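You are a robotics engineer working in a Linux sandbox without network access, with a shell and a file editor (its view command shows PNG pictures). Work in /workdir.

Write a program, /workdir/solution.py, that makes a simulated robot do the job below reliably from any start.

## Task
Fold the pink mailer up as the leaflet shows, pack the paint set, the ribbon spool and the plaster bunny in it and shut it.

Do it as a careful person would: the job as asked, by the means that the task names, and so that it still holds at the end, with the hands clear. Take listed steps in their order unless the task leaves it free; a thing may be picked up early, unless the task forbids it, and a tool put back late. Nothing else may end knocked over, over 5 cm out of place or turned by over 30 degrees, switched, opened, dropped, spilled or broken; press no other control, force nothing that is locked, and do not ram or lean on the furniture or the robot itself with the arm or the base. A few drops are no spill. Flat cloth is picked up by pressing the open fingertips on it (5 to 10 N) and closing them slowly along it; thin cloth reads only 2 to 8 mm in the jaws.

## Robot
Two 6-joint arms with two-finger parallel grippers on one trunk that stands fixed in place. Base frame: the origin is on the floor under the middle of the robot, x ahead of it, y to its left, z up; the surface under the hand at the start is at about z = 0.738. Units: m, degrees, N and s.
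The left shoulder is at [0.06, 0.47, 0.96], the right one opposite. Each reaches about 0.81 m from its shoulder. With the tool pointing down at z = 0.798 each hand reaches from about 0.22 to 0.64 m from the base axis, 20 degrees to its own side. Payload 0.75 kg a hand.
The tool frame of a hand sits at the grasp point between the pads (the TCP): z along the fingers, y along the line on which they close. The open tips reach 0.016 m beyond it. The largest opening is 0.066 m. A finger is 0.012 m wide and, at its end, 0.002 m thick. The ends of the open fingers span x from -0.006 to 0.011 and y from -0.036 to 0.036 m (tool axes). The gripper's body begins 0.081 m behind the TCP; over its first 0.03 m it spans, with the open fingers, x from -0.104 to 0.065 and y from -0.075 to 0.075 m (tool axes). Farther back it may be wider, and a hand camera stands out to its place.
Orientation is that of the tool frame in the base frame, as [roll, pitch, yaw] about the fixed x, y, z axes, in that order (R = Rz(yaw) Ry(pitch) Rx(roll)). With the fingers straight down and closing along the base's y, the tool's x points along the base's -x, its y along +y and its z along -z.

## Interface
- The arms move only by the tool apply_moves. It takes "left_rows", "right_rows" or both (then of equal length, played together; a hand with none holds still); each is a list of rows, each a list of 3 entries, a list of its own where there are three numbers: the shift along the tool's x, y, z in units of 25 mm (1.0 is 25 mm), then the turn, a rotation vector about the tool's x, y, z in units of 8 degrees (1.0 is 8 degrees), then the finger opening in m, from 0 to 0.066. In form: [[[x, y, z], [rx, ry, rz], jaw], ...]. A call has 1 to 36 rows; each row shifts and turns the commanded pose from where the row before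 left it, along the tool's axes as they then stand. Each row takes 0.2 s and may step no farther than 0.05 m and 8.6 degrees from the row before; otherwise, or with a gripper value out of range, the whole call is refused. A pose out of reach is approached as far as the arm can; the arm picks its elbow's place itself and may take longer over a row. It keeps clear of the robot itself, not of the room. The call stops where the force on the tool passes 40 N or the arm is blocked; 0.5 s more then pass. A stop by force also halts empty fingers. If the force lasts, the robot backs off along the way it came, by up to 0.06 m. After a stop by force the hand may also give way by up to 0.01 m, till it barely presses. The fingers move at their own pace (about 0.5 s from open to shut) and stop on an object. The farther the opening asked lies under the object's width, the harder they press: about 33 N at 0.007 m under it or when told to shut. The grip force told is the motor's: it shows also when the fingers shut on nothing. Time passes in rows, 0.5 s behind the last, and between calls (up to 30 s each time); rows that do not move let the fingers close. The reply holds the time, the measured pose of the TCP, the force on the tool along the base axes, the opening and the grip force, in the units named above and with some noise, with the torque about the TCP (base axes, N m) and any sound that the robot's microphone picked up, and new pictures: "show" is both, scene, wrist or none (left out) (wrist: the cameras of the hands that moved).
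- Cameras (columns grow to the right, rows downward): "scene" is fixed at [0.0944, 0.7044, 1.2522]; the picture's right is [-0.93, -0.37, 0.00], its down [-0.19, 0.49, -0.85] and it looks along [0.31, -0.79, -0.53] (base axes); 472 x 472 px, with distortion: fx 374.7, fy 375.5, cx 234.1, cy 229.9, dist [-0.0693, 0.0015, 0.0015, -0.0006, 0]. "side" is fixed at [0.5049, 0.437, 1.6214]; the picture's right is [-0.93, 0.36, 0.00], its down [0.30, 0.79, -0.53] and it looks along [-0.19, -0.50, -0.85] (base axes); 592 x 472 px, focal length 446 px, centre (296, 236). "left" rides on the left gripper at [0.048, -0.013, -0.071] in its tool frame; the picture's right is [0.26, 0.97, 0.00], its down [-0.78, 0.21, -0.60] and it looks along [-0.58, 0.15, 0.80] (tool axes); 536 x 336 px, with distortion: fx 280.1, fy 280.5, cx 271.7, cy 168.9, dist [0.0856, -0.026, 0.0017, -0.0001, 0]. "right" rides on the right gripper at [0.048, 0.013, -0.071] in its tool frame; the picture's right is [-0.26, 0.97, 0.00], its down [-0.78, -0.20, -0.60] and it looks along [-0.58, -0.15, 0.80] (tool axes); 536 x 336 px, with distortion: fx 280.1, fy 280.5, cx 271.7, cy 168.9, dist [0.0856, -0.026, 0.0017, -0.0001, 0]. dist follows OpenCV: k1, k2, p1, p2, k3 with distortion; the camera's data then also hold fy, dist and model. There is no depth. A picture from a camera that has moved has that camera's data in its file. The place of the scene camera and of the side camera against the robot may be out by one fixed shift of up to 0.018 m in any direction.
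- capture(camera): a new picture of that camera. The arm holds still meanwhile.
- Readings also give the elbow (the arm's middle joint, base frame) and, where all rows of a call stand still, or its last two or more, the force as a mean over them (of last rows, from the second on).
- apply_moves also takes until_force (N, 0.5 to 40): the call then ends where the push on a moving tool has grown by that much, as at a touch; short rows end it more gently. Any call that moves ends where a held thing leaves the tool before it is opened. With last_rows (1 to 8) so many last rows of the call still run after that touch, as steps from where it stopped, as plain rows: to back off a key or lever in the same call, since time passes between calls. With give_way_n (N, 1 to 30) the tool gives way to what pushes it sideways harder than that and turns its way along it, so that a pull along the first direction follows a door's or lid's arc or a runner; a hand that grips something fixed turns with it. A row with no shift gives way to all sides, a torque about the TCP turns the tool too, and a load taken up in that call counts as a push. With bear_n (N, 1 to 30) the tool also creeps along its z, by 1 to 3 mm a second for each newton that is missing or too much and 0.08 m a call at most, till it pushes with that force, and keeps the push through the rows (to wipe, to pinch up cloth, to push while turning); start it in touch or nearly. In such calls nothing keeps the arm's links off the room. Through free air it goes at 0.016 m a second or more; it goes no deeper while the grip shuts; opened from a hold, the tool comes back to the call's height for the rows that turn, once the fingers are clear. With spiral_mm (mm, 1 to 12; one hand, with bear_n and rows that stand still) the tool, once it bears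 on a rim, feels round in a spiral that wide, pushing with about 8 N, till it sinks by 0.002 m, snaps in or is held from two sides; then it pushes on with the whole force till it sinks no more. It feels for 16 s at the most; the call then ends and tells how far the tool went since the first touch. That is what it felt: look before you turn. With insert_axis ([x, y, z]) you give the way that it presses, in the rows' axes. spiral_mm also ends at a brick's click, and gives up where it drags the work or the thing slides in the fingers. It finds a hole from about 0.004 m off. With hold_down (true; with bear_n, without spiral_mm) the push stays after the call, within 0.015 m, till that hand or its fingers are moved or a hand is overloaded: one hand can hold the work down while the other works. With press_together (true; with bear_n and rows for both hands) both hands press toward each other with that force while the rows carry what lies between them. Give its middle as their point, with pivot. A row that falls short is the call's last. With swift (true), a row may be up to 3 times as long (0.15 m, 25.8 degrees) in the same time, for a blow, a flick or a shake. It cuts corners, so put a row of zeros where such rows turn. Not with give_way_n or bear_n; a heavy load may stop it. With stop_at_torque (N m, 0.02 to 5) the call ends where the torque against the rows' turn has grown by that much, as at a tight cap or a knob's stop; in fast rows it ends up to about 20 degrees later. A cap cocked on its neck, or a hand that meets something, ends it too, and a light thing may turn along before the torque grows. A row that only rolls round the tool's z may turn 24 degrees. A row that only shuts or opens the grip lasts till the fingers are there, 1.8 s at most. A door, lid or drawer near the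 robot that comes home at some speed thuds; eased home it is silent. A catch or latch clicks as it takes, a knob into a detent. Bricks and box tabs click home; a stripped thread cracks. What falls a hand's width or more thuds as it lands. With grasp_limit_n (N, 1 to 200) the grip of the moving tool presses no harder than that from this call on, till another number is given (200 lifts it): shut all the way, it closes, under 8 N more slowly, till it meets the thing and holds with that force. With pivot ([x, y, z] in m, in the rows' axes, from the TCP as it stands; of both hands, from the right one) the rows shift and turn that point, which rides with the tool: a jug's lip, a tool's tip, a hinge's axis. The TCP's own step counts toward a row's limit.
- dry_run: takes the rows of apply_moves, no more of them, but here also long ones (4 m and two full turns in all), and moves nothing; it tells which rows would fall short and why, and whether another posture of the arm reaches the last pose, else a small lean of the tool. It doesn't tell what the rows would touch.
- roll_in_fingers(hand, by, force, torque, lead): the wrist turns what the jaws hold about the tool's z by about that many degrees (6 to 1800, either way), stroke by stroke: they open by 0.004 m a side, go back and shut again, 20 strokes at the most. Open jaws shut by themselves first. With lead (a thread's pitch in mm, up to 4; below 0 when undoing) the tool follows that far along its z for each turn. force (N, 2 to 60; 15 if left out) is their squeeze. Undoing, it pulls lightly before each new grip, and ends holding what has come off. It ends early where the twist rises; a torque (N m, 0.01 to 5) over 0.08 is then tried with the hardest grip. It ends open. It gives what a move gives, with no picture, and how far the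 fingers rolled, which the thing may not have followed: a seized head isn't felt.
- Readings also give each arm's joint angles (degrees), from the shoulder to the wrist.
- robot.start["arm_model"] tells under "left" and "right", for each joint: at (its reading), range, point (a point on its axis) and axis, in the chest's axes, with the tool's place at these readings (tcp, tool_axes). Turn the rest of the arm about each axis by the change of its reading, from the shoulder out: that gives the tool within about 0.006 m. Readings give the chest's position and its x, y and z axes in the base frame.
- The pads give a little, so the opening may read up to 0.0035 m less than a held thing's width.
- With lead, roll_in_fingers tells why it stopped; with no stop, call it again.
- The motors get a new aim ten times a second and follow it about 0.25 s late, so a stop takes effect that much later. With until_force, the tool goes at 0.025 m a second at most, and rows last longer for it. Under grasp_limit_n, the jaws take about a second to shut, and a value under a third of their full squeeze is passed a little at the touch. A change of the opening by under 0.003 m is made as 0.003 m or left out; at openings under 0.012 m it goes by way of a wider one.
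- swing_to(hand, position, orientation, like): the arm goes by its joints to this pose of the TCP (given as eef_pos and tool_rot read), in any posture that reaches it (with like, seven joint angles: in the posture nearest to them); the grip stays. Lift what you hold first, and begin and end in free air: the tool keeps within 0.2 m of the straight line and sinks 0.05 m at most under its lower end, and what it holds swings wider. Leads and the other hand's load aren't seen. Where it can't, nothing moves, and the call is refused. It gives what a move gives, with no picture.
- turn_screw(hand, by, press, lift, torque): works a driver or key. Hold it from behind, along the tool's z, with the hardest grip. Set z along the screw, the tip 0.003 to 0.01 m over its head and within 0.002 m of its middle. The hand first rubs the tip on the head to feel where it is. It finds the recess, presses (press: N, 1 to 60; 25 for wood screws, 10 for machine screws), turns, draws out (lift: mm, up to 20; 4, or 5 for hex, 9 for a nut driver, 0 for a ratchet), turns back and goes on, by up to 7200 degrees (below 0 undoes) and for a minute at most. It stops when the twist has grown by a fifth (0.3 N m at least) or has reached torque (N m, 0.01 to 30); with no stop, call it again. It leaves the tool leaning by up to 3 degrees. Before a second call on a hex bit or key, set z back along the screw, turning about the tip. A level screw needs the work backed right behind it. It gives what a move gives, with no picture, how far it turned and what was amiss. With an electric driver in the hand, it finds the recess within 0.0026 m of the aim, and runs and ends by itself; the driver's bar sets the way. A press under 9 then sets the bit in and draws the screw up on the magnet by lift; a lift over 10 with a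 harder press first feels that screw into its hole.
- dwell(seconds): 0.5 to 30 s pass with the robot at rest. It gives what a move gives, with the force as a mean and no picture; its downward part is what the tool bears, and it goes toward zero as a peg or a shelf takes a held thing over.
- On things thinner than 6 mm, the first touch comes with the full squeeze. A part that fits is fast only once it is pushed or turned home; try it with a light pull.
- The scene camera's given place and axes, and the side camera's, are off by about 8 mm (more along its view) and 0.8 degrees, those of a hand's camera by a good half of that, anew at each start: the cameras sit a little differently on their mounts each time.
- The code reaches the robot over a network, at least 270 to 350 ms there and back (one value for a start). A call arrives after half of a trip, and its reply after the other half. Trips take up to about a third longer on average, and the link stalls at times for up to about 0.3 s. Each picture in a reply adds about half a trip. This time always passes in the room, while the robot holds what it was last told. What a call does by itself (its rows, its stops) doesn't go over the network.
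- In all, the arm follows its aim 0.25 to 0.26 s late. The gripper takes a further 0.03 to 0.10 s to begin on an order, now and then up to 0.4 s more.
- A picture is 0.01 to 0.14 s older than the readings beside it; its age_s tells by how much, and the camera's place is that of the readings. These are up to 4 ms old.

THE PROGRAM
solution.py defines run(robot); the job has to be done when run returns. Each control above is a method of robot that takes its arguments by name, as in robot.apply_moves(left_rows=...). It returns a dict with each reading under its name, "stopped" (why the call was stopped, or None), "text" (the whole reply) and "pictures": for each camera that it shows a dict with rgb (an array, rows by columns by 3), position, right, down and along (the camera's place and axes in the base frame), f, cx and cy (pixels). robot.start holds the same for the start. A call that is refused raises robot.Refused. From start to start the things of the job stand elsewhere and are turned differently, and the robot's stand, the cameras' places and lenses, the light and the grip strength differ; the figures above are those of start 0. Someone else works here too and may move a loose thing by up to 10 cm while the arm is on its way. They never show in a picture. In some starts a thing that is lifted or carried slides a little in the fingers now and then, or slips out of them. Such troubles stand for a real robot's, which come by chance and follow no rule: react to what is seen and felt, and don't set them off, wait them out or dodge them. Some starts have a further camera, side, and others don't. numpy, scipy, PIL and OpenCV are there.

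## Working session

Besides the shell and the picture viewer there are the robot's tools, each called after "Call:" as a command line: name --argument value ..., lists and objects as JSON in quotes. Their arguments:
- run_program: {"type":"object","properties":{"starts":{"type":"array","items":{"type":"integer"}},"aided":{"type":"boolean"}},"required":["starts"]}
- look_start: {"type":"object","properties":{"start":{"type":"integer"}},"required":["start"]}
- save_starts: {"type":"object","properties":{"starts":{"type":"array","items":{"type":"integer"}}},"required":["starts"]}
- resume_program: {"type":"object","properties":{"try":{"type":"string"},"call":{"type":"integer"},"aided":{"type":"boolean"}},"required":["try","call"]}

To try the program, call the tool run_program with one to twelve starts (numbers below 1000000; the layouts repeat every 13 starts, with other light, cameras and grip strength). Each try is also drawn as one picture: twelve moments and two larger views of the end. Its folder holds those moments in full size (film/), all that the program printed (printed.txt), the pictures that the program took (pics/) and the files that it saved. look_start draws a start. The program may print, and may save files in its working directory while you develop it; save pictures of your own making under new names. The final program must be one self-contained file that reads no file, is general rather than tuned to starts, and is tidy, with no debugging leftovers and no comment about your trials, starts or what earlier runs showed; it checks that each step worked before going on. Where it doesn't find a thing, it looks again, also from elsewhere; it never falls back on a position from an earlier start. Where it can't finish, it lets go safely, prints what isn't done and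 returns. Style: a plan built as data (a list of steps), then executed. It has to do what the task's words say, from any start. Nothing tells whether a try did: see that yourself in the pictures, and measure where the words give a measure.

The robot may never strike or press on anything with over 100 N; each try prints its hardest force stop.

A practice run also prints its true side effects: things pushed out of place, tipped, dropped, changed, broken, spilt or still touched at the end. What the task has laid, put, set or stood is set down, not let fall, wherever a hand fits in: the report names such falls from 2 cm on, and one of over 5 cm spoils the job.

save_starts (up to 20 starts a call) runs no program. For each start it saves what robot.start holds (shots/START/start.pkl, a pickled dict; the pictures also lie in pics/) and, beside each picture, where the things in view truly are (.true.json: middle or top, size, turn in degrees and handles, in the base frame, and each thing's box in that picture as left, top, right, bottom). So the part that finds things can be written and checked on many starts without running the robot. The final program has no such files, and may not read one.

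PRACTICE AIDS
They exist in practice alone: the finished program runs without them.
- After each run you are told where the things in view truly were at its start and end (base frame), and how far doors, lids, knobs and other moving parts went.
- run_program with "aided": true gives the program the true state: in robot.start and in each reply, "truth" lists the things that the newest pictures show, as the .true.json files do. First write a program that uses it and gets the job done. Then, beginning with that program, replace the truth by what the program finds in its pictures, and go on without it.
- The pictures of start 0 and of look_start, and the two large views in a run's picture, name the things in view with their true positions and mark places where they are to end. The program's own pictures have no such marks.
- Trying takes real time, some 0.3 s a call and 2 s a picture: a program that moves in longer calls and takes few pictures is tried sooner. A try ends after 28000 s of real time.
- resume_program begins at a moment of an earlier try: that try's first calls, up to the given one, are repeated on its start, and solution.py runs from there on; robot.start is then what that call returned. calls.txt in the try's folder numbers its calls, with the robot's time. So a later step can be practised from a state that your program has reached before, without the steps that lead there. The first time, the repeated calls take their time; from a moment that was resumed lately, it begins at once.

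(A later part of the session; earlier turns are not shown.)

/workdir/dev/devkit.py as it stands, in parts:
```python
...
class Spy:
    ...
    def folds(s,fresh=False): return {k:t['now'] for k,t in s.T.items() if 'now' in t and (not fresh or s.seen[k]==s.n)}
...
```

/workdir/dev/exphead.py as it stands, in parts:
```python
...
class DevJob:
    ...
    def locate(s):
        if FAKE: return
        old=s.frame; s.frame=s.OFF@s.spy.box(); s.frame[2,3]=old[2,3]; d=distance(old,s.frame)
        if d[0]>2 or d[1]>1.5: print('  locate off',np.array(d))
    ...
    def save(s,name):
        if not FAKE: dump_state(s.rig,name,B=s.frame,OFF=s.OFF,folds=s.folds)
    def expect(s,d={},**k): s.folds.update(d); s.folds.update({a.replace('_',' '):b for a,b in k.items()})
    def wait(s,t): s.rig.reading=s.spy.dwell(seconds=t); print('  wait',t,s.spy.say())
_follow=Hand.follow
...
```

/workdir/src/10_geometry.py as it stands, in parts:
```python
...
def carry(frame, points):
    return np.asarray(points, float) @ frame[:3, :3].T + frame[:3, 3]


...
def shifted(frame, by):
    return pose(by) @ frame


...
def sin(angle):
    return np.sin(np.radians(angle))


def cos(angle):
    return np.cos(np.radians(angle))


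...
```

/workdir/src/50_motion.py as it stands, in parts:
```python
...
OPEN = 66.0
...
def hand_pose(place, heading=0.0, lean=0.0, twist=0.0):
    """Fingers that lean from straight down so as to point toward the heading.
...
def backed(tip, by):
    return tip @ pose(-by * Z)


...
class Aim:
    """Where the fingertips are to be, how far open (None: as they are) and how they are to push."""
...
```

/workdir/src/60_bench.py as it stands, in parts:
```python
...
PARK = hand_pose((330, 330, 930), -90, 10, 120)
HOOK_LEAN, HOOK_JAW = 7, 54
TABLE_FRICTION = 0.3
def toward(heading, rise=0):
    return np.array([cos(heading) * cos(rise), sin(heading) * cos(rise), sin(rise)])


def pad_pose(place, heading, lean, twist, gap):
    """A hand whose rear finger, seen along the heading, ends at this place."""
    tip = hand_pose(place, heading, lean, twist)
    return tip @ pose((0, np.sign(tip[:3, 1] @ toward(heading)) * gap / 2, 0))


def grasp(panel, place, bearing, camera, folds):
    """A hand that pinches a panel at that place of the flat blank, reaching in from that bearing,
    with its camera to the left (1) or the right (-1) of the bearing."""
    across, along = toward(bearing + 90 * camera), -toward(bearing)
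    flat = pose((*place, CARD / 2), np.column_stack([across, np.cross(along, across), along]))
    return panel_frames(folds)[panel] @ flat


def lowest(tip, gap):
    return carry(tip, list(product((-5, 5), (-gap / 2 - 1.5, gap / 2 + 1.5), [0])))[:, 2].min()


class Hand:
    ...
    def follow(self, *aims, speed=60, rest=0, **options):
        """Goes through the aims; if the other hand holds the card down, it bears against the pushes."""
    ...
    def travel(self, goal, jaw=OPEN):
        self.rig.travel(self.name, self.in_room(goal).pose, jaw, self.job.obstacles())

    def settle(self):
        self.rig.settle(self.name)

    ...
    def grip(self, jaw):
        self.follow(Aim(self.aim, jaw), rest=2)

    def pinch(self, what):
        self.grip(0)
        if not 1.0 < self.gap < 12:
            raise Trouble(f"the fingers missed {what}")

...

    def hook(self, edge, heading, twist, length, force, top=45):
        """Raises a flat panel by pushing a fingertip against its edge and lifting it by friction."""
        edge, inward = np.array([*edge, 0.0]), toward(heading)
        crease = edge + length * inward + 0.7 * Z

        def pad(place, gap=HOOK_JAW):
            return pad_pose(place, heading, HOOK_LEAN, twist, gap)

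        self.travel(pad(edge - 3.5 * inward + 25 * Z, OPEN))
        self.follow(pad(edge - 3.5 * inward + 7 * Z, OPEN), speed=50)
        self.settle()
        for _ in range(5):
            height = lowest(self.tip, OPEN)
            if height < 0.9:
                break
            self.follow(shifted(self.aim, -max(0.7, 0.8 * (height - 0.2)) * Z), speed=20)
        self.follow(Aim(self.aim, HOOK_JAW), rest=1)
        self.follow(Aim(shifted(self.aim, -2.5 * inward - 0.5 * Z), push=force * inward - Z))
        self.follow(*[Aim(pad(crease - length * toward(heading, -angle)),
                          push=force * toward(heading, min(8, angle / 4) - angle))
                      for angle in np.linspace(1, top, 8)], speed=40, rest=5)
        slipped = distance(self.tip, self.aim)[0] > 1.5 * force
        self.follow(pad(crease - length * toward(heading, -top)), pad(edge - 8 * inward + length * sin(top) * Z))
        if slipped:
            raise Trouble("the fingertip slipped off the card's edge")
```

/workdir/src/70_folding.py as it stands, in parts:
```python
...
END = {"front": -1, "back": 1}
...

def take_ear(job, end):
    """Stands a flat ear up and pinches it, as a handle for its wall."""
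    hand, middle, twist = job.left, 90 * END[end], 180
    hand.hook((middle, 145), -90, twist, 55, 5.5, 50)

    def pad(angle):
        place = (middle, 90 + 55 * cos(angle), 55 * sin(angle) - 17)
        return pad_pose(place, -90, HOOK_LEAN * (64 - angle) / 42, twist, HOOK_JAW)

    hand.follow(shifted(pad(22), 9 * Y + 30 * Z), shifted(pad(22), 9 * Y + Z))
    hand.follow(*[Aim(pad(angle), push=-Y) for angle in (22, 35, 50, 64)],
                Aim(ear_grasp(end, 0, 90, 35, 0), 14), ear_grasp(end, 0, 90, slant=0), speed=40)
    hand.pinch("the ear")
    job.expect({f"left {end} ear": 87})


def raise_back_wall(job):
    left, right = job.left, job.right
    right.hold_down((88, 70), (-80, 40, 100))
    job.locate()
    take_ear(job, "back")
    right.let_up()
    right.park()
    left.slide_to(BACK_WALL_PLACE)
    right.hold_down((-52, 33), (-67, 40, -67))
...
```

Call:
resume_program --try "033_start9" --call 130 --aided true

```text
start 9: the program ran to its end; ended at 457 s after 49 calls; force stops 0; side effects: none; picture: runs/034_start9/film.png
truly, at the start (base frame, m): pink mailer middle [0.335, -0.019, 0.742], turned -77.0 degrees; paint set middle [0.558, -0.388, 0.757], turned -171.0 degrees; pink mailer inside top [0.339, -0.018, 0.744], turned -77.0 degrees; ribbon spool middle [0.55, -0.318, 0.756], turned -174.0 degrees; plaster bunny middle [0.566, -0.468, 0.776], turned -84.0 degrees; pink mailer back wall middle [0.426, 0.001, 0.742], turned to -0.0 degrees (shut 90.0, open 0.0); pink mailer left outer wall middle [0.307, 0.106, 0.742], turned to -0.0 degrees (shut 90.0, open 0.0); pink mailer left back ear middle [0.4, 0.114, 0.742], turned to 0.0 degrees (shut 90.0, open 0.0); pink mailer front wall middle [0.244, -0.04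, 0.742], turned to 0.0 degrees (shut 90.0, open 0.0); pink mailer left wall top middle [0.299, 0.143, 0.742], turned to 0.0 degrees (shut 90.0, open 0.0); pink mailer left front ear middle [0.22, 0.074, 0.742], turned to -0.0 degrees (shut 90.0, open 0.0); pink mailer right outer wall middle [0.363, -0.144, 0.742], turned to -0.0 degrees (shut 90.0, open 0.0); pink mailer right back ear middle [0.45, -0.113, 0.742], turned to 0.0 degrees (shut 90.0, open 0.0); pink mailer lid middle [0.516, 0.021, 0.742], turned to -0.0 degrees (shut 90.0, open 0.0); pink mailer left inner wall middle [0.291, 0.179, 0.742], turned to 0.0 degrees (shut 90.0, open 0.0); pink mailer right front ear middle [0.27, -0.153, 0.742], turned to -0.0 degrees (shut 90.0, open 0.0)
truly, at the end (base frame, m): pink mailer middle [0.382, 0.002, 0.743], turned -87.0 degrees; paint set middle [0.558, -0.388, 0.757], turned -171.0 degrees; pink mailer inside top [0.386, 0.002, 0.744], turned -87.0 degrees; ribbon spool middle [0.55, -0.318, 0.756], turned -174.0 degrees; plaster bunny middle [0.566, -0.468, 0.776], turned -84.0 degrees; pink mailer left inner wall middle [0.371, 0.205, 0.743], turned to -0.0 degrees (shut 90.0, open 0.0); pink mailer right inner wall middle [0.392, -0.201, 0.743], turned to 0.0 degrees (shut 90.0, open 0.0); pink mailer left wall top middle [0.373, 0.167, 0.743], turned to 0.2 degrees (shut 90.0, open 0.0); pink mailer right wall top middle [0.391, -0.164, 0.743], turned to 0.1 degrees (shut 90.0, open 0.0); pink mailer left outer wall middle [0.375, 0.13, 0.742], turned to -0.0 degrees (shut 90.0, open 0.0); pink mailer right front ear middle [0.353, -0.091, 0.777], turned to 86.4 degrees (shut 90.0, open 0.0); pink mailer right outer wall middle [0.389, -0.126,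 0.743], turned to 0.0 degrees (shut 90.0, open 0.0); pink mailer left front ear middle [0.343, 0.091, 0.777], turned to 87.5 degrees (shut 90.0, open 0.0); pink mailer left lid wing middle [0.503, 0.115, 0.824], turned to -11.8 degrees (shut 90.0, open 0.0); pink mailer left back ear middle [0.416, 0.095, 0.78], turned to 87.0 degrees (shut 90.0, open 0.0); pink mailer right back ear middle [0.425, -0.087, 0.78], turned to 87.4 degrees (shut 90.0, open 0.0)
truly, parts that move: pink mailer back wall turns from 90 (shut) to 0 (open) degrees: -0 at the start, -1 to 152.2 on the way, 80.5 at the end; pink mailer left outer wall turns from 90 (shut) to 0 (open) degrees: -0 at the start, -0 to 0.5 on the way, -0 at the end; pink mailer left back ear turns from 90 (shut) to 0 (open) degrees: 0 at the start, -48.3 to 151.1 on the way, 87 at the end; pink mailer front wall turns from 90 (shut) to 0 (open) degrees: 0 at the start, 0 to 148.3 on the way, 87.7 at the end; pink mailer left wall top turns from 90 (shut) to 0 (open) degrees: 0 at the start, 0 to 0.2 on the way, 0.2 at the end; pink mailer left front ear turns from 90 (shut) to 0 (open) degrees: -0 at the start, -48.5 to 151.8 on the way, 87.5 at the end; pink mailer right outer wall turns from 90 (shut) to 0 (open) degrees: -0 at the start, -0 to 0.8 on the way, 0 at the end; pink mailer right back ear turns from 90 (shut) to 0 (open) degrees: 0 at the start, -47.4 to 151.7 on the way, 87.4 at the end
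```

```bash
cd /workdir && ./out 200
```

```text
/workdir/runs/034_start9/
134 r hold_ 10 125 6 e 0 -1 0 g 65.9 @389,37,-8 BW78 FW88 LBE-9 LFE-11 L-53 RBE-25 RFE-16 RLW1 TF-1
136 l fold_ 72 120 44 e 4 2 2 g 49.9 BW77 LLW-31
137 l grip 72 120 44 e 0 3 -2 g 2.2 LBE-12 LLW-12
139 l fold_ 47 63 46 e -6 -14 0 g 1.9 @391,38,-9 BW87 LBE151 L-62
140 l fold_ 31 87 47 e -7 -8 0 g 1.9 @394,38,-10 BW88 LBE96
141 l grip 31 87 47 e 0 1 0 g 25.0 BW80 LBE87
142 l fold_ 24 87 91 e -1 0 -3 g 25.0 
144 l fold_ -65 119 46 e -1 0 0 g 50.9 
145 l grip -65 119 46 e 0 -1 0 g 1.9 FW89 LFE-12
147 l fold_ -47 63 46 e 0 -7 1 g 2.2 @393,38,-10 FW85 LFE152
148 l fold_ -31 87 47 e 2 -4 1 g 1.9 @392,38,-9 FW87 LFE93
149 l grip -31 87 47 e 1 -4 1 g 25.0 LFE88
150 l fold_ -24 87 91 e -1 0 -2 g 25.0 
151 l body -31 90 47 e 0 0 0 g 25.0 
152 l grip -31 90 47 e -1 -3 -1 g 1.9 LFE87
155 l grip -32 86 47 e 1 1 -1 g 25.0 @381,3,3 BW79 LFE88
156 l body -26 87 91 e -2 0 -2 g 25.0 
159 l hold_ 10 125 6 e 2 0 0 g 64.0 @382,2,3
  locate off [5.8 2. ]
161 r fold_ 74 119 43 e 3 1 4 g 49.0 BW75 L-61 RLW-32
162 r grip 74 119 43 e 1 2 1 g 1.9 BW80 RBE-14 RLW-16
164 r fold_ 47 63 46 e -2 -3 1 g 1.9 BW88 L-62 RBE152 RLW-13
165 r fold_ 31 87 47 e -3 -1 1 g 1.9 RBE96
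166 r grip 31 87 47 e -3 0 1 g 25.0 BW81 RBE87
167 r fold_ 24 87 91 e -2 -1 2 g 25.0 
169 r fold_ -67 119 46 e -2 0 0 g 49.0 
170 r grip -67 119 46 e -1 -1 0 g 2.2 FW88 RFE-15
172 r fold_ -47 63 46 e 1 1 1 g 2.2 FW87 RFE150
173 r fold_ -31 87 47 e 0 -1 2 g 1.9 FW88 RFE94
174 r grip -31 87 47 e 0 -1 2 g 25.0 BW80 RFE86
175 r fold_ -24 87 91 e 0 0 3 g 25.0 
  wait 2 
== state ears at call 179
```

```bash
cd /workdir
cat >> src/70_folding.py <<'E'


def side_folds(outer, roll):
    return {"left outer wall": outer, "left wall top": roll / 2, "left inner wall": roll / 2}


def straddle(outer, inner):
    """The hand whose two fingertips are at these places (v, w) across the side wall."""
    span = np.subtract(inner, outer)
    lean = np.degrees(np.arctan2(span[1], -span[0]))
    return Aim(hand_pose((0, *(outer + span / 2)), -90, lean, 0), min(OPEN, np.linalg.norm(span)))


def hold_front_wall(hand):
    tip = grasp("front wall", (-103, 50), 145, 1, {"front wall": 88})
    hand.travel(backed(tip, 45), 30)
    hand.follow(tip)
    hand.pinch("the front wall")
    hand.follow(Aim(tip, push=-8 * Z))


def roll_side_wall(job, side):
    hand = job.hands[side]

    def inner_grasp(outer, roll):
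        return grasp("left inner wall", (0, 205), 90, -1, side_folds(outer, roll))

    hand.hook((0, 237.2), -90, 0, 144, 4.5, 45)
    hand.follow(backed(inner_grasp(28, 0), 55), Aim(backed(inner_grasp(28, 0), 50), OPEN), inner_grasp(28, 0))
    hand.pinch("the inner wall")
    hand.follow(*[inner_grasp(*angles) for angles in ((20, 40), (10, 80), (5, 115))], rest=15)
    hand.follow(*[inner_grasp(*angles) for angles in ((25, 100), (45, 85), (65, 68), (85, 50))], rest=15)
    hand.follow(inner_grasp(68, 55), inner_grasp(50, 60))
    hand.grip(30)
    job.expect({f"{side} outer wall": 48, f"{side} wall top": 30, f"{side} inner wall": 30})
    hand.follow(backed(hand.aim, 50))
    job.save("side")
    start = straddle((165, 40), (122, 90))
    hand.travel(start.pose)
    hand.follow(start, straddle((130, 46), (87, 96)), straddle((110, 54), (64, 101)))
    for angle in (-35, -15, 0, 15, 30, 45, 60, 75, 85):
        inner = (85 - 50 * cos(angle), 72 - 50 * sin(angle))
        hand.follow(straddle((95, min(55, inner[1])), inner), speed=30)
    hand.grip(0)
    job.wait(1)
    hand.grip(30)
    job.expect({f"{side} outer wall": 90, f"{side} wall top": 90, f"{side} inner wall": 90})
E
cat > dev/exp.py <<'E'
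STATE='034_start9/state_ears.pkl'
def body(job):
    job.expect(lid=-61); job.locate()
    hold_front_wall(job.right); job.locate()
    roll_side_wall(job,'left')
E
F=1 ./mk 2>&1 | cut -c1-200
```

```text
VET hand.follow(tip) | r:RFE.f=-0@3 /4
VET hand.pinch("the front wall") | r:FW.f=-4@0 r:RFE.f=-1@0 /1
VET hand.follow(backed(inner_grasp(28, 0), 55), Aim( | l:J6=-5@2 /14
VET hand.follow(*[inner_grasp(*angles) for angles in | l:J6=-0@4 /15
VET hand.follow(*[inner_grasp(*angles) for angles in | l:q3=19@7 l:J2=-3@7 l:FAR=0@8 hands=6@11 /12
calls 16 
s
    ~~~~~~~^^^^^^^^^^
  File "/workdir/solution.py", line 829, in follow
    self.rig.move(paths, speed, rest, **options)
    ~~~~~~~~~~~~~^^^^^^^^^^^^^^^^^^^^^^^^^^^^^^^
  File "/workdir/solution.py", line 705, in move
    self.vet(ways)
    ~~~~~~~~^^^^^^
  File "/workdir/dev/fake.py", line 37, in v2
    if stop: raise S.Trouble('far')
             ^^^^^^^^^^^^^^^^^^^^^^
solution.Trouble: far
```

```bash
cd /workdir && python3 - <<'E'
p='src/70_folding.py'; s=open(p).read()
s=s.replace("(0, 205), 90, -1,","(-5, 203), 115, 1,").replace("-90, lean, 0), min","-90, lean, 180), min").replace("-90, 0, 144","-90, 180, 144").replace("(65, 68), (85, 50)","(62, 68), (78, 50)").replace("inner_grasp(68, 55), inner_grasp(50, 60)","inner_grasp(62, 55), inner_grasp(45, 60)").replace('outer wall": 48','outer wall": 43').replace("(-103, 50), 145","(-103, 42), 145")
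open(p,'w').write(s)
E
F=1 ./mk 2>&1 | cut -c1-200
```

```text
VET hand.pinch("the front wall") | r:FW.f=-4@0 /1
VET hand.follow(*[inner_grasp(*angles) for angles in | l:J5=-1@5 /15
VET hand.follow(*[inner_grasp(*angles) for angles in | hands=-6@9 /10
VET hand.follow(inner_grasp(62, 55), inner_grasp(45, | hands=4@0 /6
VET hand.travel(start.pose) | l:LIW.f=-4@19 /21
VET hand.follow(start, straddle((130, 46), (87, 96)) | l:LIW.f=-7@1 l:LOW.f=-1@3 l:LWT.f=-5@3 /6
VET hand.follow(straddle((95, min(55, inner[1])), in | l:LIW.f=-10@2 l:LFE.f=3@2 /3
VET hand.follow(straddle((95, min(55, inner[1])), in | l:LFE.f=3@0 l:LIW.f=-11@2 /3
VET hand.follow(straddle((95, min(55, inner[1])), in | l:LFE.f=3@0 l:LIW.f=-2@0 /2
VET hand.follow(straddle((95, min(55, inner[1])), in | l:LIW.rail=3@1 /2
VET hand.follow(straddle((95, min(55, inner[1])), in | l:LIW.rail=-2@1 /2
VET hand.grip(0) | l:LFE.f=-4@0 l:LBE.f=-4@0 l:LIW.rail=-4@0 /1
VET hand.grip(30) | l:LIW.rail=-4@0 /1
calls 34 ok
```

```bash
cd /workdir && sed -i 's/(-5, 203), 115, 1,/(0, 203), 95, 1,/; s/(62, 68), (78, 50)/(58, 63), (72, 48)/; s/((25, 100), (45, 85)/((25, 97), (45, 77)/; s/inner_grasp(62, 55), inner_grasp(45, 60)/inner_grasp(56, 55), inner_grasp(40, 60)/; s/outer wall": 43/outer wall": 40/; s/start = straddle((165, 40), (122, 90))/start = straddle((195, 35), (152, 85))/; s/hand.follow(start, straddle((130, 46)/hand.follow(start, straddle((150, 35), (107, 85)), straddle((130, 46)/' src/70_folding.py; F=1 ./mk 2>&1 | cut -c1-200 | grep -v straddle
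```

```text
VET hand.pinch("the front wall") | r:FW.f=-4@0 /1
VET hand.grip(0) | l:LFE.f=-4@0 l:LBE.f=-4@0 l:LIW.rail=-2@0 /1
VET hand.grip(30) | l:LIW.rail=-2@0 /1
calls 34 ok
```

Call:
resume_program --try "034_start9" --call 179 --aided true

```text
start 9: the program ran to its end; ended at 492 s after 15 calls; force stops 0; side effects: kit box front is still touched; picture: runs/035_start9/film.png
truly, at the start (base frame, m): pink mailer middle [0.335, -0.019, 0.742], turned -77.0 degrees; paint set middle [0.558, -0.388, 0.757], turned -171.0 degrees; pink mailer inside top [0.339, -0.018, 0.744], turned -77.0 degrees; ribbon spool middle [0.55, -0.318, 0.756], turned -174.0 degrees; plaster bunny middle [0.566, -0.468, 0.776], turned -84.0 degrees; pink mailer back wall middle [0.426, 0.001, 0.742], turned to -0.0 degrees (shut 90.0, open 0.0); pink mailer left outer wall middle [0.307, 0.106, 0.742], turned to -0.0 degrees (shut 90.0, open 0.0); pink mailer left back ear middle [0.4, 0.114, 0.742], turned to 0.0 degrees (shut 90.0, open 0.0); pink mailer front wall middle [0.244, -0.04, 0.742], turned to 0.0 degrees (shut 90.0, open 0.0); pink mailer left wall top middle [0.299, 0.143, 0.742], turned to 0.0 degrees (shut 90.0, open 0.0); pink mailer left front ear middle [0.22, 0.074, 0.742], turned to -0.0 degrees (shut 90.0, open 0.0); pink mailer right outer wall middle [0.363, -0.144, 0.742], turned to -0.0 degrees (shut 90.0, open 0.0); pink mailer right back ear middle [0.45, -0.113, 0.742], turned to 0.0 degrees (shut 90.0, open 0.0); pink mailer lid middle [0.516, 0.021, 0.742], turned to -0.0 degrees (shut 90.0, open 0.0); pink mailer left inner wall middle [0.291, 0.179, 0.742], turned to 0.0 degrees (shut 90.0, open 0.0); pink mailer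 right front ear middle [0.27, -0.153, 0.742], turned to -0.0 degrees (shut 90.0, open 0.0)
truly, at the end (base frame, m): pink mailer middle [0.383, 0.002, 0.742], turned -88.0 degrees; paint set middle [0.558, -0.388, 0.757], turned -171.0 degrees; pink mailer inside top [0.387, 0.002, 0.744], turned -88.0 degrees; ribbon spool middle [0.55, -0.318, 0.756], turned -174.0 degrees; plaster bunny middle [0.566, -0.468, 0.776], turned -84.0 degrees; pink mailer right front ear middle [0.353, -0.091, 0.777], turned to 86.3 degrees (shut 90.0, open 0.0); pink mailer front wall middle [0.323, -0.001, 0.777], turned to 87.8 degrees (shut 90.0, open 0.0); pink mailer right back ear middle [0.426, -0.088, 0.78], turned to 87.4 degrees (shut 90.0, open 0.0); pink mailer right outer wall middle [0.389, -0.126, 0.743], turned to 0.2 degrees (shut 90.0, open 0.0); pink mailer left inner wall middle [0.375, 0.205, 0.744], turned to 0.3 degrees (shut 90.0, open 0.0); pink mailer left wall top middle [0.376, 0.167, 0.743], turned to 0.1 degrees (shut 90.0, open 0.0); pink mailer back wall middle [0.448, 0.004, 0.777], turned to 80.1 degrees (shut 90.0, open 0.0); pink mailer right wall top middle [0.39, -0.164, 0.743], turned to 0.1 degrees (shut 90.0, open 0.0); pink mailer left front ear middle [0.345, 0.091, 0.777], turned to 87.4 degrees (shut 90.0, open 0.0); pink mailer left outer wall middle [0.378, 0.129, 0.743], turned to 0.7 degrees (shut 90.0, open 0.0); pink mailer left back ear middle [0.418, 0.094, 0.78], turned to 87.0 degrees (shut 90.0, open 0.0)
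truly, parts that move: pink mailer back wall turns from 90 (shut) to 0 (open) degrees: -0 at the start, -0 to 87.9 on the way, 80.1 at the end; pink mailer left outer wall turns from 90 (shut) to 0 (open) degrees: -0 at the start, -0 to 0.7 on the way, 0.7 at the end; pink mailer left back ear turns from 90 (shut) to 0 (open) degrees: 0 at the start, -11.6 to 151.1 on the way, 87 at the end; pink mailer front wall turns from 90 (shut) to 0 (open) degrees: 0 at the start, 0 to 88.6 on the way, 87.8 at the end; pink mailer left wall top turns from 90 (shut) to 0 (open) degrees: 0 at the start, 0 to 0.2 on the way, 0.1 at the end; pink mailer left front ear turns from 90 (shut) to 0 (open) degrees: -0 at the start, -12.2 to 151.8 on the way, 87.4 at the end; pink mailer right outer wall turns from 90 (shut) to 0 (open) degrees: -0 at the start, -0 to 0.2 on the way, 0.2 at the end; pink mailer right back ear turns from 90 (shut) to 0 (open) degrees: 0 at the start, 0 to 87.4 on the way, 87.4 at the end
```

```bash
cd /workdir && ./out 200
```

```text
/workdir/runs/035_start9/
182 r hold_ -61 42 45 e -2 0 1 g 29.8 @382,2,3 BW80 FW88 LBE87 LFE88 LLW-12 L-62 RBE87 RFE86 RLW-13 TF-1
183 r grip -61 42 45 e 1 -2 1 g 1.9 @383,2,2 FW87
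184 r hold_ -61 42 45 e 0 -2 0 g 1.9 @383,2,3
191 l hook 0 208 4 e 1 2 0 g 54.4 FW88
192 l hook 0 210 3 e 1 -1 0 g 55.0 LFE87
193 l hook 0 168 106 e -7 -9 -1 g 54.1 @383,2,2 LOW1
194 l hook 0 218 105 e 1 -2 2 g 54.1 
", line 1142, in body
    roll_side_wall(job,'left')
    ~~~~~~~~~~~~~~^^^^^^^^^^^^
  File "solution.py", line 1051, in roll_side_wall
    hand.hook((0, 237.2), -90, 180, 144, 4.5, 45)
    ~~~~~~~~~^^^^^^^^^^^^^^^^^^^^^^^^^^^^^^^^^^^^
  File "solution.py", line 910, in hook
    raise Trouble("the fingertip slipped off the card's edge")
<run_path>.Trouble: the fingertip slipped off the card's edge
```

```bash
cd /workdir && cat > dev/exp.py <<'E'
STATE='034_start9/state_ears.pkl'
def body(job):
    job.expect(lid=-61); job.locate()
    for hand,edge in ((job.left,(0,250)),(job.left,(-90,160)),(job.right,(0,250)),(job.right,(-90,160))):
        pad=lambda w: pad_pose((*edge,w),-90,7,180,66)
        hand.travel(pad(25)); _follow(hand,pad(7),speed=50); hand.settle(); o=[]
        for w in (5,3,2,1,0,-1,-2,-3,-4,-6,-8):
            _follow(hand,pad(w),speed=20); o.append(f"{w}:{lowest(hand.tip,66):.1f}({job.rig.reading[hand.name+'_contact_force'][2]:.0f})")
        print(hand.name,edge,*o); _follow(hand,pad(25))
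E
./mk 2>&1 | cut -c1-200
```

```text
calls 56 ok
```

Call:
resume_program --try "034_start9" --call 179 --aided true

```text
start 9: the program ran to its end; ended at 534 s after 60 calls; force stops 0; side effects: none; picture: runs/036_start9/film.png
truly, at the start (base frame, m): pink mailer middle [0.335, -0.019, 0.742], turned -77.0 degrees; paint set middle [0.558, -0.388, 0.757], turned -171.0 degrees; pink mailer inside top [0.339, -0.018, 0.744], turned -77.0 degrees; ribbon spool middle [0.55, -0.318, 0.756], turned -174.0 degrees; plaster bunny middle [0.566, -0.468, 0.776], turned -84.0 degrees; pink mailer back wall middle [0.426, 0.001, 0.742], turned to -0.0 degrees (shut 90.0, open 0.0); pink mailer left outer wall middle [0.307, 0.106, 0.742], turned to -0.0 degrees (shut 90.0, open 0.0); pink mailer left back ear middle [0.4, 0.114, 0.742], turned to 0.0 degrees (shut 90.0, open 0.0); pink mailer front wall middle [0.244, -0.04, 0.742], turned to 0.0 degrees (shut 90.0, open 0.0); pink mailer left wall top middle [0.299, 0.143, 0.742], turned to 0.0 degrees (shut 90.0, open 0.0); pink mailer left front ear middle [0.22, 0.074, 0.742], turned to -0.0 degrees (shut 90.0, open 0.0); pink mailer right outer wall middle [0.363, -0.144, 0.742], turned to -0.0 degrees (shut 90.0, open 0.0); pink mailer right back ear middle [0.45, -0.113, 0.742], turned to 0.0 degrees (shut 90.0, open 0.0); pink mailer lid middle [0.516, 0.021, 0.742], turned to -0.0 degrees (shut 90.0, open 0.0); pink mailer left inner wall middle [0.291, 0.179, 0.742], turned to 0.0 degrees (shut 90.0, open 0.0); pink mailer right front ear middle [0.27, -0.153, 0.742], turned to -0.0 degrees (shut 90.0, open 0.0)
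truly, at the end (base frame, m): pink mailer middle [0.383, 0.002, 0.742], turned -87.0 degrees; paint set middle [0.558, -0.388, 0.757], turned -171.0 degrees; pink mailer inside top [0.387, 0.002, 0.744], turned -87.0 degrees; ribbon spool middle [0.55, -0.318, 0.756], turned -174.0 degrees; plaster bunny middle [0.566, -0.468, 0.776], turned -84.0 degrees; pink mailer left front ear middle [0.344, 0.091, 0.777], turned to 87.4 degrees (shut 90.0, open 0.0); pink mailer right front ear middle [0.353, -0.091, 0.777], turned to 86.3 degrees (shut 90.0, open 0.0); pink mailer left outer wall middle [0.376, 0.13, 0.743], turned to -0.0 degrees (shut 90.0, open 0.0); pink mailer right outer wall middle [0.389, -0.126, 0.742], turned to -0.0 degrees (shut 90.0, open 0.0); pink mailer left wall top middle [0.375, 0.168, 0.743], turned to 0.2 degrees (shut 90.0, open 0.0); pink mailer right wall top middle [0.39, -0.164, 0.743], turned to 0.1 degrees (shut 90.0, open 0.0); pink mailer left inner wall middle [0.373, 0.205, 0.743], turned to -0.0 degrees (shut 90.0, open 0.0); pink mailer right inner wall middle [0.392, -0.201, 0.743], turned to 0.0 degrees (shut 90.0, open 0.0); pink mailer right back ear middle [0.425, -0.087, 0.78], turned to 87.4 degrees (shut 90.0, open 0.0); pink mailer left back ear middle [0.417, 0.095, 0.78], turned to 87.0 degrees (shut 90.0, open 0.0); pink mailer front wall middle [0.322, -0.001, 0.777], turned to 87.8 degrees (shut 90.0, open 0.0)
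truly, parts that move: pink mailer back wall turns from 90 (shut) to 0 (open) degrees: -0 at the start, -0 to 80.5 on the way, 80.2 at the end; pink mailer left outer wall turns from 90 (shut) to 0 (open) degrees: -0 at the start, -0 to -0 on the way, -0 at the end; pink mailer left back ear turns from 90 (shut) to 0 (open) degrees: 0 at the start, 0 to 87 on the way, 87 at the end; pink mailer front wall turns from 90 (shut) to 0 (open) degrees: 0 at the start, 0 to 87.8 on the way, 87.8 at the end; pink mailer left wall top turns from 90 (shut) to 0 (open) degrees: 0 at the start, 0 to 0.2 on the way, 0.2 at the end; pink mailer left front ear turns from 90 (shut) to 0 (open) degrees: -0 at the start, -0 to 87.5 on the way, 87.4 at the end; pink mailer right outer wall turns from 90 (shut) to 0 (open) degrees: -0 at the start, -0 to -0 on the way, -0 at the end; pink mailer right back ear turns from 90 (shut) to 0 (open) degrees: 0 at the start, 0 to 87.4 on the way, 87.4 at the end
```

```bash
cd /workdir && ./out 200
```

```text
/workdir/runs/036_start9/
left (0, 250) 5:4.2(3) 3:2.3(3) 2:1.1(4) 1:0.4(4) 0:-0.1(5) -1:-0.1(7) -2:-0.1(10) -3:-0.2(11) -4:-0.2(14) -6:-0.2(21) -8:-0.3(22)
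left (-90, 160) 5:4.3(4) 3:2.6(4) 2:1.4(4) 1:0.1(3) 0:0.1(4) -1:0.1(7) -2:0.1(10) -3:0.0(12) -4:0.0(14) -6:-0.1(18) -8:-0.1(21)
right (0, 250) 5:4.7(4) 3:2.6(3) 2:0.8(4) 1:0.1(3) 0:0.0(4) -1:-0.1(9) -2:-0.2(10) -3:-0.2(13) -4:-0.2(13) -6:-0.3(18) -8:-0.3(21)
right (-90, 160) 5:5.0(4) 3:2.9(3) 2:1.7(4) 1:0.5(3) 0:-0.0(4) -1:-0.0(6) -2:-0.0(10) -3:-0.0(12) -4:-0.0(13) -6:-0.1(17) -8:-0.1(23)
```

```bash
cd /workdir && cat > dev/exp.py <<'E'
STATE='034_start9/state_ears.pkl'
def body(job):
    job.expect(lid=-61); job.locate()
    hold_front_wall(job.right); job.locate(); job.save('held'); hand=job.left
    for force,lean in ((4.5,7),(4.5,-2),(4.5,25),(8,7),(8,-2)):
        pad=lambda v,w,g=66: pad_pose((0,v,w),-90,lean,180,g)
        _follow(hand,pad(245,25)) if lean!=7 or force>5 else hand.travel(pad(245,25))
        _follow(hand,Aim(pad(241,7),66),speed=50); hand.settle(); o=[]; w0=1.2+(2.3 if lean<0 else 0)
        _follow(hand,pad(241,w0),speed=20); _follow(hand,Aim(hand.aim,54),rest=1)
        for w in (0,1,2,3,4,6,9,13):
            _follow(hand,Aim(pad(237.2,w0-0.7+w,54),push=-force*Y),speed=20); t=carry(hand.tip,(0,hand.gap/2*np.sign(hand.tip[1,1]),0))
            o.append(f"| {t[0]:.0f},{t[1]:.1f},{t[2]:.1f} g{hand.gap-54:.1f} h{(spy.folds()['left outer wall']*144+spy.folds()['left wall top']*75+spy.folds()['left inner wall']*68)/57.3:.1f}")
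        print(force,lean,*o); _follow(hand,pad(250,14,54))
E
./mk 2>&1 | cut -c1-200
```

```text
calls 70 ok
```

Call:
resume_program --try "034_start9" --call 179 --aided true

```text
start 9: the program ran to its end; ended at 556 s after 72 calls; force stops 0; side effects: kit box front is still touched; picture: runs/037_start9/film.png
truly, at the start (base frame, m): pink mailer middle [0.335, -0.019, 0.742], turned -77.0 degrees; paint set middle [0.558, -0.388, 0.757], turned -171.0 degrees; pink mailer inside top [0.339, -0.018, 0.744], turned -77.0 degrees; ribbon spool middle [0.55, -0.318, 0.756], turned -174.0 degrees; plaster bunny middle [0.566, -0.468, 0.776], turned -84.0 degrees; pink mailer back wall middle [0.426, 0.001, 0.742], turned to -0.0 degrees (shut 90.0, open 0.0); pink mailer left outer wall middle [0.307, 0.106, 0.742], turned to -0.0 degrees (shut 90.0, open 0.0); pink mailer left back ear middle [0.4, 0.114, 0.742], turned to 0.0 degrees (shut 90.0, open 0.0); pink mailer front wall middle [0.244, -0.04, 0.742], turned to 0.0 degrees (shut 90.0, open 0.0); pink mailer left wall top middle [0.299, 0.143, 0.742], turned to 0.0 degrees (shut 90.0, open 0.0); pink mailer left front ear middle [0.22, 0.074, 0.742], turned to -0.0 degrees (shut 90.0, open 0.0); pink mailer right outer wall middle [0.363, -0.144, 0.742], turned to -0.0 degrees (shut 90.0, open 0.0); pink mailer right back ear middle [0.45, -0.113, 0.742], turned to 0.0 degrees (shut 90.0, open 0.0); pink mailer lid middle [0.516, 0.021, 0.742], turned to -0.0 degrees (shut 90.0, open 0.0); pink mailer left inner wall middle [0.291, 0.179, 0.742], turned to 0.0 degrees (shut 90.0, open 0.0); pink mailer right front ear middle [0.27, -0.153, 0.742], turned to -0.0 degrees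 (shut 90.0, open 0.0)
truly, at the end (base frame, m): pink mailer middle [0.382, 0.001, 0.742], turned -88.0 degrees; paint set middle [0.558, -0.388, 0.757], turned -171.0 degrees; pink mailer inside top [0.386, 0.001, 0.744], turned -88.0 degrees; ribbon spool middle [0.55, -0.318, 0.756], turned -174.0 degrees; plaster bunny middle [0.566, -0.468, 0.776], turned -84.0 degrees; pink mailer left inner wall middle [0.374, 0.204, 0.743], turned to 0.1 degrees (shut 90.0, open 0.0); pink mailer right front ear middle [0.353, -0.092, 0.777], turned to 86.3 degrees (shut 90.0, open 0.0); pink mailer front wall middle [0.322, -0.002, 0.777], turned to 88.1 degrees (shut 90.0, open 0.0); pink mailer left wall top middle [0.375, 0.167, 0.743], turned to -0.1 degrees (shut 90.0, open 0.0); pink mailer left outer wall middle [0.377, 0.129, 0.743], turned to 0.0 degrees (shut 90.0, open 0.0); pink mailer right back ear middle [0.425, -0.088, 0.78], turned to 87.4 degrees (shut 90.0, open 0.0); pink mailer right outer wall middle [0.388, -0.127, 0.743], turned to 0.2 degrees (shut 90.0, open 0.0); pink mailer left back ear middle [0.417, 0.094, 0.78], turned to 86.9 degrees (shut 90.0, open 0.0); pink mailer left front ear middle [0.345, 0.09, 0.777], turned to 87.4 degrees (shut 90.0, open 0.0); pink mailer back wall middle [0.447, 0.004, 0.777], turned to 80.1 degrees (shut 90.0, open 0.0); pink mailer right wall top middle [0.39, -0.165, 0.743], turned to 0.1 degrees (shut 90.0, open 0.0)
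truly, parts that move: pink mailer back wall turns from 90 (shut) to 0 (open) degrees: -0 at the start, -0 to 80.5 on the way, 80.1 at the end; pink mailer left outer wall turns from 90 (shut) to 0 (open) degrees: -0 at the start, -0 to 2.8 on the way, 0 at the end; pink mailer left back ear turns from 90 (shut) to 0 (open) degrees: 0 at the start, 0 to 87 on the way, 86.9 at the end; pink mailer front wall turns from 90 (shut) to 0 (open) degrees: 0 at the start, 0 to 88.3 on the way, 88.1 at the end; pink mailer left wall top turns from 90 (shut) to 0 (open) degrees: 0 at the start, -0.1 to 5.6 on the way, -0.1 at the end; pink mailer left front ear turns from 90 (shut) to 0 (open) degrees: -0 at the start, -0 to 87.5 on the way, 87.4 at the end; pink mailer right outer wall turns from 90 (shut) to 0 (open) degrees: -0 at the start, -0 to 0.2 on the way, 0.2 at the end; pink mailer right back ear turns from 90 (shut) to 0 (open) degrees: 0 at the start, 0 to 87.4 on the way, 87.4 at the end
```

```bash
cd /workdir && ./out 260
```

```text
/workdir/runs/037_start9/
182 r hold_ -61 42 45 e -1 0 0 g 29.8 @382,2,3 BW80 FW88 LBE87 LFE88 LLW-12 L-62 RBE87 RFE86 RLW-13 TF-1
183 r grip -61 42 45 e 0 -2 1 g 1.9 FW87
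184 r hold_ -61 42 45 e -1 -2 0 g 1.9 FW88
== state held at call 184
4.5 7 | 1,236.2,1.1 g1.0 h0.0 | 1,236.3,1.3 g1.0 h0.3 | 1,236.4,1.8 g1.0 h0.8 | 1,236.2,3.5 g1.0 h2.3 | 1,236.3,4.0 g1.0 h2.9 | 2,236.1,5.7 g1.0 h4.5 | 2,236.0,9.8 g1.0 h8.5 | 2,235.6,14.1 g0.7 h12.9
4.5 -2 | -2,224.9,4.1 g-0.2 h-0.0 | -2,224.8,4.6 g-0.2 h-0.0 | -1,224.2,6.7 g-0.2 h-0.0 | -1,224.2,6.7 g-0.2 h-0.0 | -2,224.6,8.4 g-0.2 h-0.0 | -2,224.6,10.5 g-0.2 h-0.0 | -2,225.1,12.5 g-0.2 h-0.0 | -3,224.2,16.6 g-0.2 h-0.0
4.5 25 | 1,233.7,3.2 g0.4 h-0.0 | -5,228.5,3.8 g0.1 h-0.0 | -5,228.7,5.0 g0.1 h-0.0 | -5,228.6,6.0 g0.1 h-0.0 | -5,228.5,7.4 g0.1 h-0.0 | -5,228.5,9.4 g0.1 h-0.0 | -5,228.5,12.1 g0.1 h-0.0 | -5,228.3,16.2 g0.1 h-0.0
8 7 | 1,236.1,0.6 g2.0 h-0.0 | 2,235.4,0.9 g1.7 h0.5 | 2,235.3,1.6 g1.7 h1.2 | 2,235.3,2.2 g1.7 h2.0 | 2,234.9,3.8 g1.7 h3.3 | 2,235.1,5.6 g1.7 h5.4 | 2,235.0,9.5 g1.4 h9.0 | 2,234.0,14.2 g1.7 h14.1
8 -2 | -5,215.1,5.1 g0.4 h-0.0 | -6,214.6,5.4 g0.4 h-0.0 | -6,214.1,6.2 g0.4 h-0.0 | -5,212.8,8.3 g0.4 h-0.0 | -5,212.9,8.8 g0.4 h-0.0 | -5,212.6,11.6 g0.4 h-0.0 | -6,213.6,12.8 g0.4 h-0.0 | -6,213.1,17.9 g0.4 h-0.0
```

```bash
cd /workdir
python3 - <<'E'
p='src/60_bench.py'; s=open(p).read()
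a=s.index('    def hook')
s=s[:a]+'''    def stand_up(self, u, crease, length):
        """Raises a flat panel on this hand's side and pinches it from above.

        One fingertip bears against the panel's edge and lifts it by friction, far enough for
        that finger to get under it.
        """
        def pad(angle, beyond=0.0, above=0.0, gap=HOOK_JAW, lean=HOOK_LEAN):
            place = (u, crease + beyond, above) + length * toward(90, angle)
            return pad_pose(place, -90, lean, 180, gap)

        def lifting(angles):
            return [Aim(pad(angle, above=0.5), push=-HOOK_FORCE * toward(90, max(angle - 8, 0.75 * angle)))
                    for angle in angles]

        self.travel(pad(0, 3.5, 25, OPEN))
        self.follow(pad(0, 3.5, 7, OPEN), speed=50)
        self.settle()
        for _ in range(5):
            height = lowest(self.tip, OPEN)
            if height < 0.9:
                break
            self.follow(shifted(self.aim, -max(0.7, 0.8 * (height - 0.2)) * Z), speed=20)
        self.follow(Aim(self.aim, HOOK_JAW), rest=1)
        self.follow(Aim(shifted(self.aim, 2.5 * Y), push=-HOOK_FORCE * Y))
        self.follow(*lifting((0, 4)), speed=3)
        self.follow(*lifting((8, 14, 20)), speed=10)
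        self.follow(*lifting((30, 40, 50)), speed=25, rest=5)
        self.follow(pad(50), pad(50, 25), pad(22, 9, 13), pad(22, 9, -16))
        self.follow(*[Aim(pad(angle, 0, -17, lean=HOOK_LEAN * (64 - angle) / 42), push=-Y) for angle in (22, 35, 50, 64)],
                    Aim(hand_pose((u, crease, length - 20), twist=180), 14),
                    hand_pose((u, crease, length - 30), twist=180), speed=40)
        self.pinch("the raised panel")
'''
s=s.replace("HOOK_LEAN, HOOK_JAW = 7, 54","HOOK_LEAN, HOOK_JAW, HOOK_FORCE = 7, 54, 6")
open(p,'w').write(s)
p='src/70_folding.py'; s=open(p).read()
a=s.index('def take_ear'); b=s.index('def raise_back_wall')
s=s[:a]+'''def take_ear(job, end):
    job.left.stand_up(90 * END[end], 90, 55)
    job.expect({f"left {end} ear": 87})


'''+s[b:]
a=s.index('    hand.hook((0, 237.2)'); b=s.index('    hand.follow(*[inner_grasp(*angles) for angles in ((25')
s=s[:a]+'''    hand.stand_up(0, 165, 72.2)
    hand.follow(inner_grasp(0, 90), inner_grasp(2, 118), rest=15)
'''+s[b:]
s=s.replace("(0, 203), 95, 1,","(0, 206), 90, 1,")
open(p,'w').write(s)
E
cat > dev/exp.py <<'E'
STATE='037_start9/state_held.pkl'
def body(job):
    job.locate()
    roll_side_wall(job,'left')
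E
./mk 2>&1 | cut -c1-200 | grep -v straddle
```

```text
VET hand.follow(*[inner_grasp(*angles) for angles in | l:q3=40@9 /10
calls 31 ok
```

Call:
resume_program --try "037_start9" --call 184 --aided true

```text
start 9: the program ran to its end; ended at 547 s after 33 calls; force stops 0; side effects: kit box front is still touched; kit box left inner is still touched; picture: runs/038_start9/film.png
truly, at the start (base frame, m): pink mailer middle [0.335, -0.019, 0.742], turned -77.0 degrees; paint set middle [0.558, -0.388, 0.757], turned -171.0 degrees; pink mailer inside top [0.339, -0.018, 0.744], turned -77.0 degrees; ribbon spool middle [0.55, -0.318, 0.756], turned -174.0 degrees; plaster bunny middle [0.566, -0.468, 0.776], turned -84.0 degrees; pink mailer back wall middle [0.426, 0.001, 0.742], turned to -0.0 degrees (shut 90.0, open 0.0); pink mailer left outer wall middle [0.307, 0.106, 0.742], turned to -0.0 degrees (shut 90.0, open 0.0); pink mailer left back ear middle [0.4, 0.114, 0.742], turned to 0.0 degrees (shut 90.0, open 0.0); pink mailer front wall middle [0.244, -0.04, 0.742], turned to 0.0 degrees (shut 90.0, open 0.0); pink mailer left wall top middle [0.299, 0.143, 0.742], turned to 0.0 degrees (shut 90.0, open 0.0); pink mailer left front ear middle [0.22, 0.074, 0.742], turned to -0.0 degrees (shut 90.0, open 0.0); pink mailer right outer wall middle [0.363, -0.144, 0.742], turned to -0.0 degrees (shut 90.0, open 0.0); pink mailer right back ear middle [0.45, -0.113, 0.742], turned to 0.0 degrees (shut 90.0, open 0.0); pink mailer lid middle [0.516, 0.021, 0.742], turned to -0.0 degrees (shut 90.0, open 0.0); pink mailer left inner wall middle [0.291, 0.179, 0.742], turned to 0.0 degrees (shut 90.0, open 0.0); pink mailer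 right front ear middle [0.27, -0.153, 0.742], turned to -0.0 degrees (shut 90.0, open 0.0)
truly, at the end (base frame, m): pink mailer middle [0.383, 0.0, 0.742], turned -88.0 degrees; paint set middle [0.558, -0.388, 0.757], turned -171.0 degrees; pink mailer inside top [0.387, 0.001, 0.744], turned -88.0 degrees; ribbon spool middle [0.55, -0.318, 0.756], turned -174.0 degrees; plaster bunny middle [0.566, -0.468, 0.776], turned -84.0 degrees; pink mailer left outer wall middle [0.38, 0.094, 0.777], turned to 89.9 degrees (shut 90.0, open 0.0); pink mailer left inner wall middle [0.381, 0.08, 0.783], turned to 117.6 degrees (shut 90.0, open 0.0); pink mailer left wall top middle [0.38, 0.091, 0.814], turned to 48.0 degrees (shut 90.0, open 0.0); pink mailer left back ear middle [0.418, 0.092, 0.779], turned to 89.6 degrees (shut 90.0, open 0.0); pink mailer left front ear middle [0.347, 0.089, 0.777], turned to 89.6 degrees (shut 90.0, open 0.0); pink mailer right front ear middle [0.353, -0.092, 0.777], turned to 86.3 degrees (shut 90.0, open 0.0); pink mailer front wall middle [0.323, -0.002, 0.777], turned to 87.9 degrees (shut 90.0, open 0.0); pink mailer right back ear middle [0.424, -0.089, 0.779], turned to 87.4 degrees (shut 90.0, open 0.0); pink mailer back wall middle [0.448, 0.003, 0.777], turned to 81.2 degrees (shut 90.0, open 0.0); pink mailer right outer wall middle [0.388, -0.128, 0.743], turned to 0.2 degrees (shut 90.0, open 0.0); pink mailer left lid wing middle [0.505, 0.112, 0.825], turned to -11.8 degrees (shut 90.0, open 0.0)
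truly, parts that move: pink mailer back wall turns from 90 (shut) to 0 (open) degrees: -0 at the start, -0 to 81.2 on the way, 81.2 at the end; pink mailer left outer wall turns from 90 (shut) to 0 (open) degrees: -0 at the start, -0 to 90.4 on the way, 89.9 at the end; pink mailer left back ear turns from 90 (shut) to 0 (open) degrees: 0 at the start, 0 to 90 on the way, 89.6 at the end; pink mailer front wall turns from 90 (shut) to 0 (open) degrees: 0 at the start, 0 to 88.2 on the way, 87.9 at the end; pink mailer left wall top turns from 90 (shut) to 0 (open) degrees: 0 at the start, 0 to 56.5 on the way, 48 at the end; pink mailer left front ear turns from 90 (shut) to 0 (open) degrees: -0 at the start, -0 to 90 on the way, 89.6 at the end; pink mailer right outer wall turns from 90 (shut) to 0 (open) degrees: -0 at the start, -0 to 0.2 on the way, 0.2 at the end; pink mailer right back ear turns from 90 (shut) to 0 (open) degrees: 0 at the start, 0 to 87.4 on the way, 87.4 at the end
```

```bash
cd /workdir && ./out 260
```

```text
/workdir/runs/038_start9/
186 l stand 0 208 11 e -2 -1 0 g 64.0 @382,2,3 BW80 FW88 LBE87 LFE88 LLW-12 L-62 RBE87 RFE86 RLW-13 TF-1
189 l stand 0 208 6 e 0 -1 1 g 64.0 
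190 l stand 0 208 4 e 0 0 0 g 64.0 
191 l stand 0 208 4 e 0 2 -1 g 54.4 
192 l stand 0 210 4 e 2 -2 0 g 55.4 @382,1,2 LFE87
193 l stand 0 210 9 e 2 -2 0 g 55.7 LOW2
194 l stand 0 206 28 e 3 -2 1 g 55.4 @383,1,2 LIW11 LOW0 LWT10
195 l stand 0 185 59 e 2 -4 2 g 54.7 LIW39 LWT15
196 l stand 0 214 14 e 1 0 1 g 54.1 LIW16 LWT1
197 l stand 0 165 42 e 1 4 -2 g 15.0 @383,0,2 LIW62 LOW5 LWT14
198 l grip 0 165 42 e 0 3 -2 g 1.9 LIW69 LOW4 LWT16
199 l roll_ 0 147 42 e 0 4 -3 g 1.9 LIW100 LOW7 LWT15
200 l roll_ 0 95 106 e 0 1 -5 g 1.9 LFE88 LIW43 LOW74 LWT4
201 l roll_ 0 142 89 e 0 -2 -2 g 1.9 LIW50 LOW46
202 l grip 0 142 89 e -1 -2 -2 g 30.1 @383,1,2 BW79 LOW38
203 l roll_ 0 133 138 e -1 0 -3 g 30.1 
== state side at call 203
205 l roll_ 0 87 78 e 1 2 1 g 65.9 LIW72 LOW72 LWT8
206 l roll_ 0 70 78 e 2 3 -1 g 65.9 LBE89 LFE89 LIW64 LOW88 LWT6
207 l roll_ 0 66 70 e 1 0 0 g 65.9 LFE90 LIW76 LOW89 LWT8
208 l roll_ 0 65 63 e 1 0 0 g 62.7 LBE90 LIW87 LOW90 LWT10
209 l roll_ 0 66 57 e 1 -1 0 g 59.8 LIW97 LWT12
210 l roll_ 0 68 47 e 1 -1 -1 g 53.8 LIW110 LWT13
211 l roll_ 0 72 37 e 2 0 0 g 43.8 @383,0,2 LIW123
212 l roll_ 0 77 29 e 3 -1 0 g 34.6 LIW127 LWT22
213 l roll_ 0 84 24 e 3 -1 5 g 23.0 BW80 LIW125 LWT36
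214 l roll_ 0 88 22 e 3 -3 6 g 16.6 LIW124 LWT45
215 l grip 0 88 22 e 3 0 5 g 10.2 LWT53
  wait 1 BW81 LIW123 LWT56
217 l grip 0 88 22 e 2 1 5 g 30.4 LIW118 LWT48
```

```bash
cd /workdir && cat > dev/exp.py <<'E'
STATE='038_start9/state_side.pkl'
def body(job):
    job.locate(); hand=job.left
    start = straddle((195, 35), (152, 85))
    hand.travel(start.pose)
    hand.follow(start, straddle((150, 35), (107, 85)), straddle((130, 46), (87, 96)), straddle((110, 54), (64, 101)))
    for inner in ((60,93),(65,82),(70,74),(72,68),(72,62),(73,57),(76,52),(80,50)):
        hand.follow(straddle((95, min(62, inner[1])), inner), speed=20)
    hand.grip(0); hand.grip(14); hand.grip(8)
    for w,f in ((46,5),(42,10),(38,15),(34,20)):
        hand.follow(Aim(hand_pose((0,90,w),twist=180),push=-f*Z),speed=10); print(job.rig.reading['left_contact_force'],job.rig.reading['left_grasp_force'])
        if job.rig.reading['left_contact_force'][2]>28: break
    hand.follow(hand.tip); hand.grip(30); job.wait(1)
E
./mk 2>&1 | cut -c1-200 | grep -v straddle
```

```text
calls 20 ok
```

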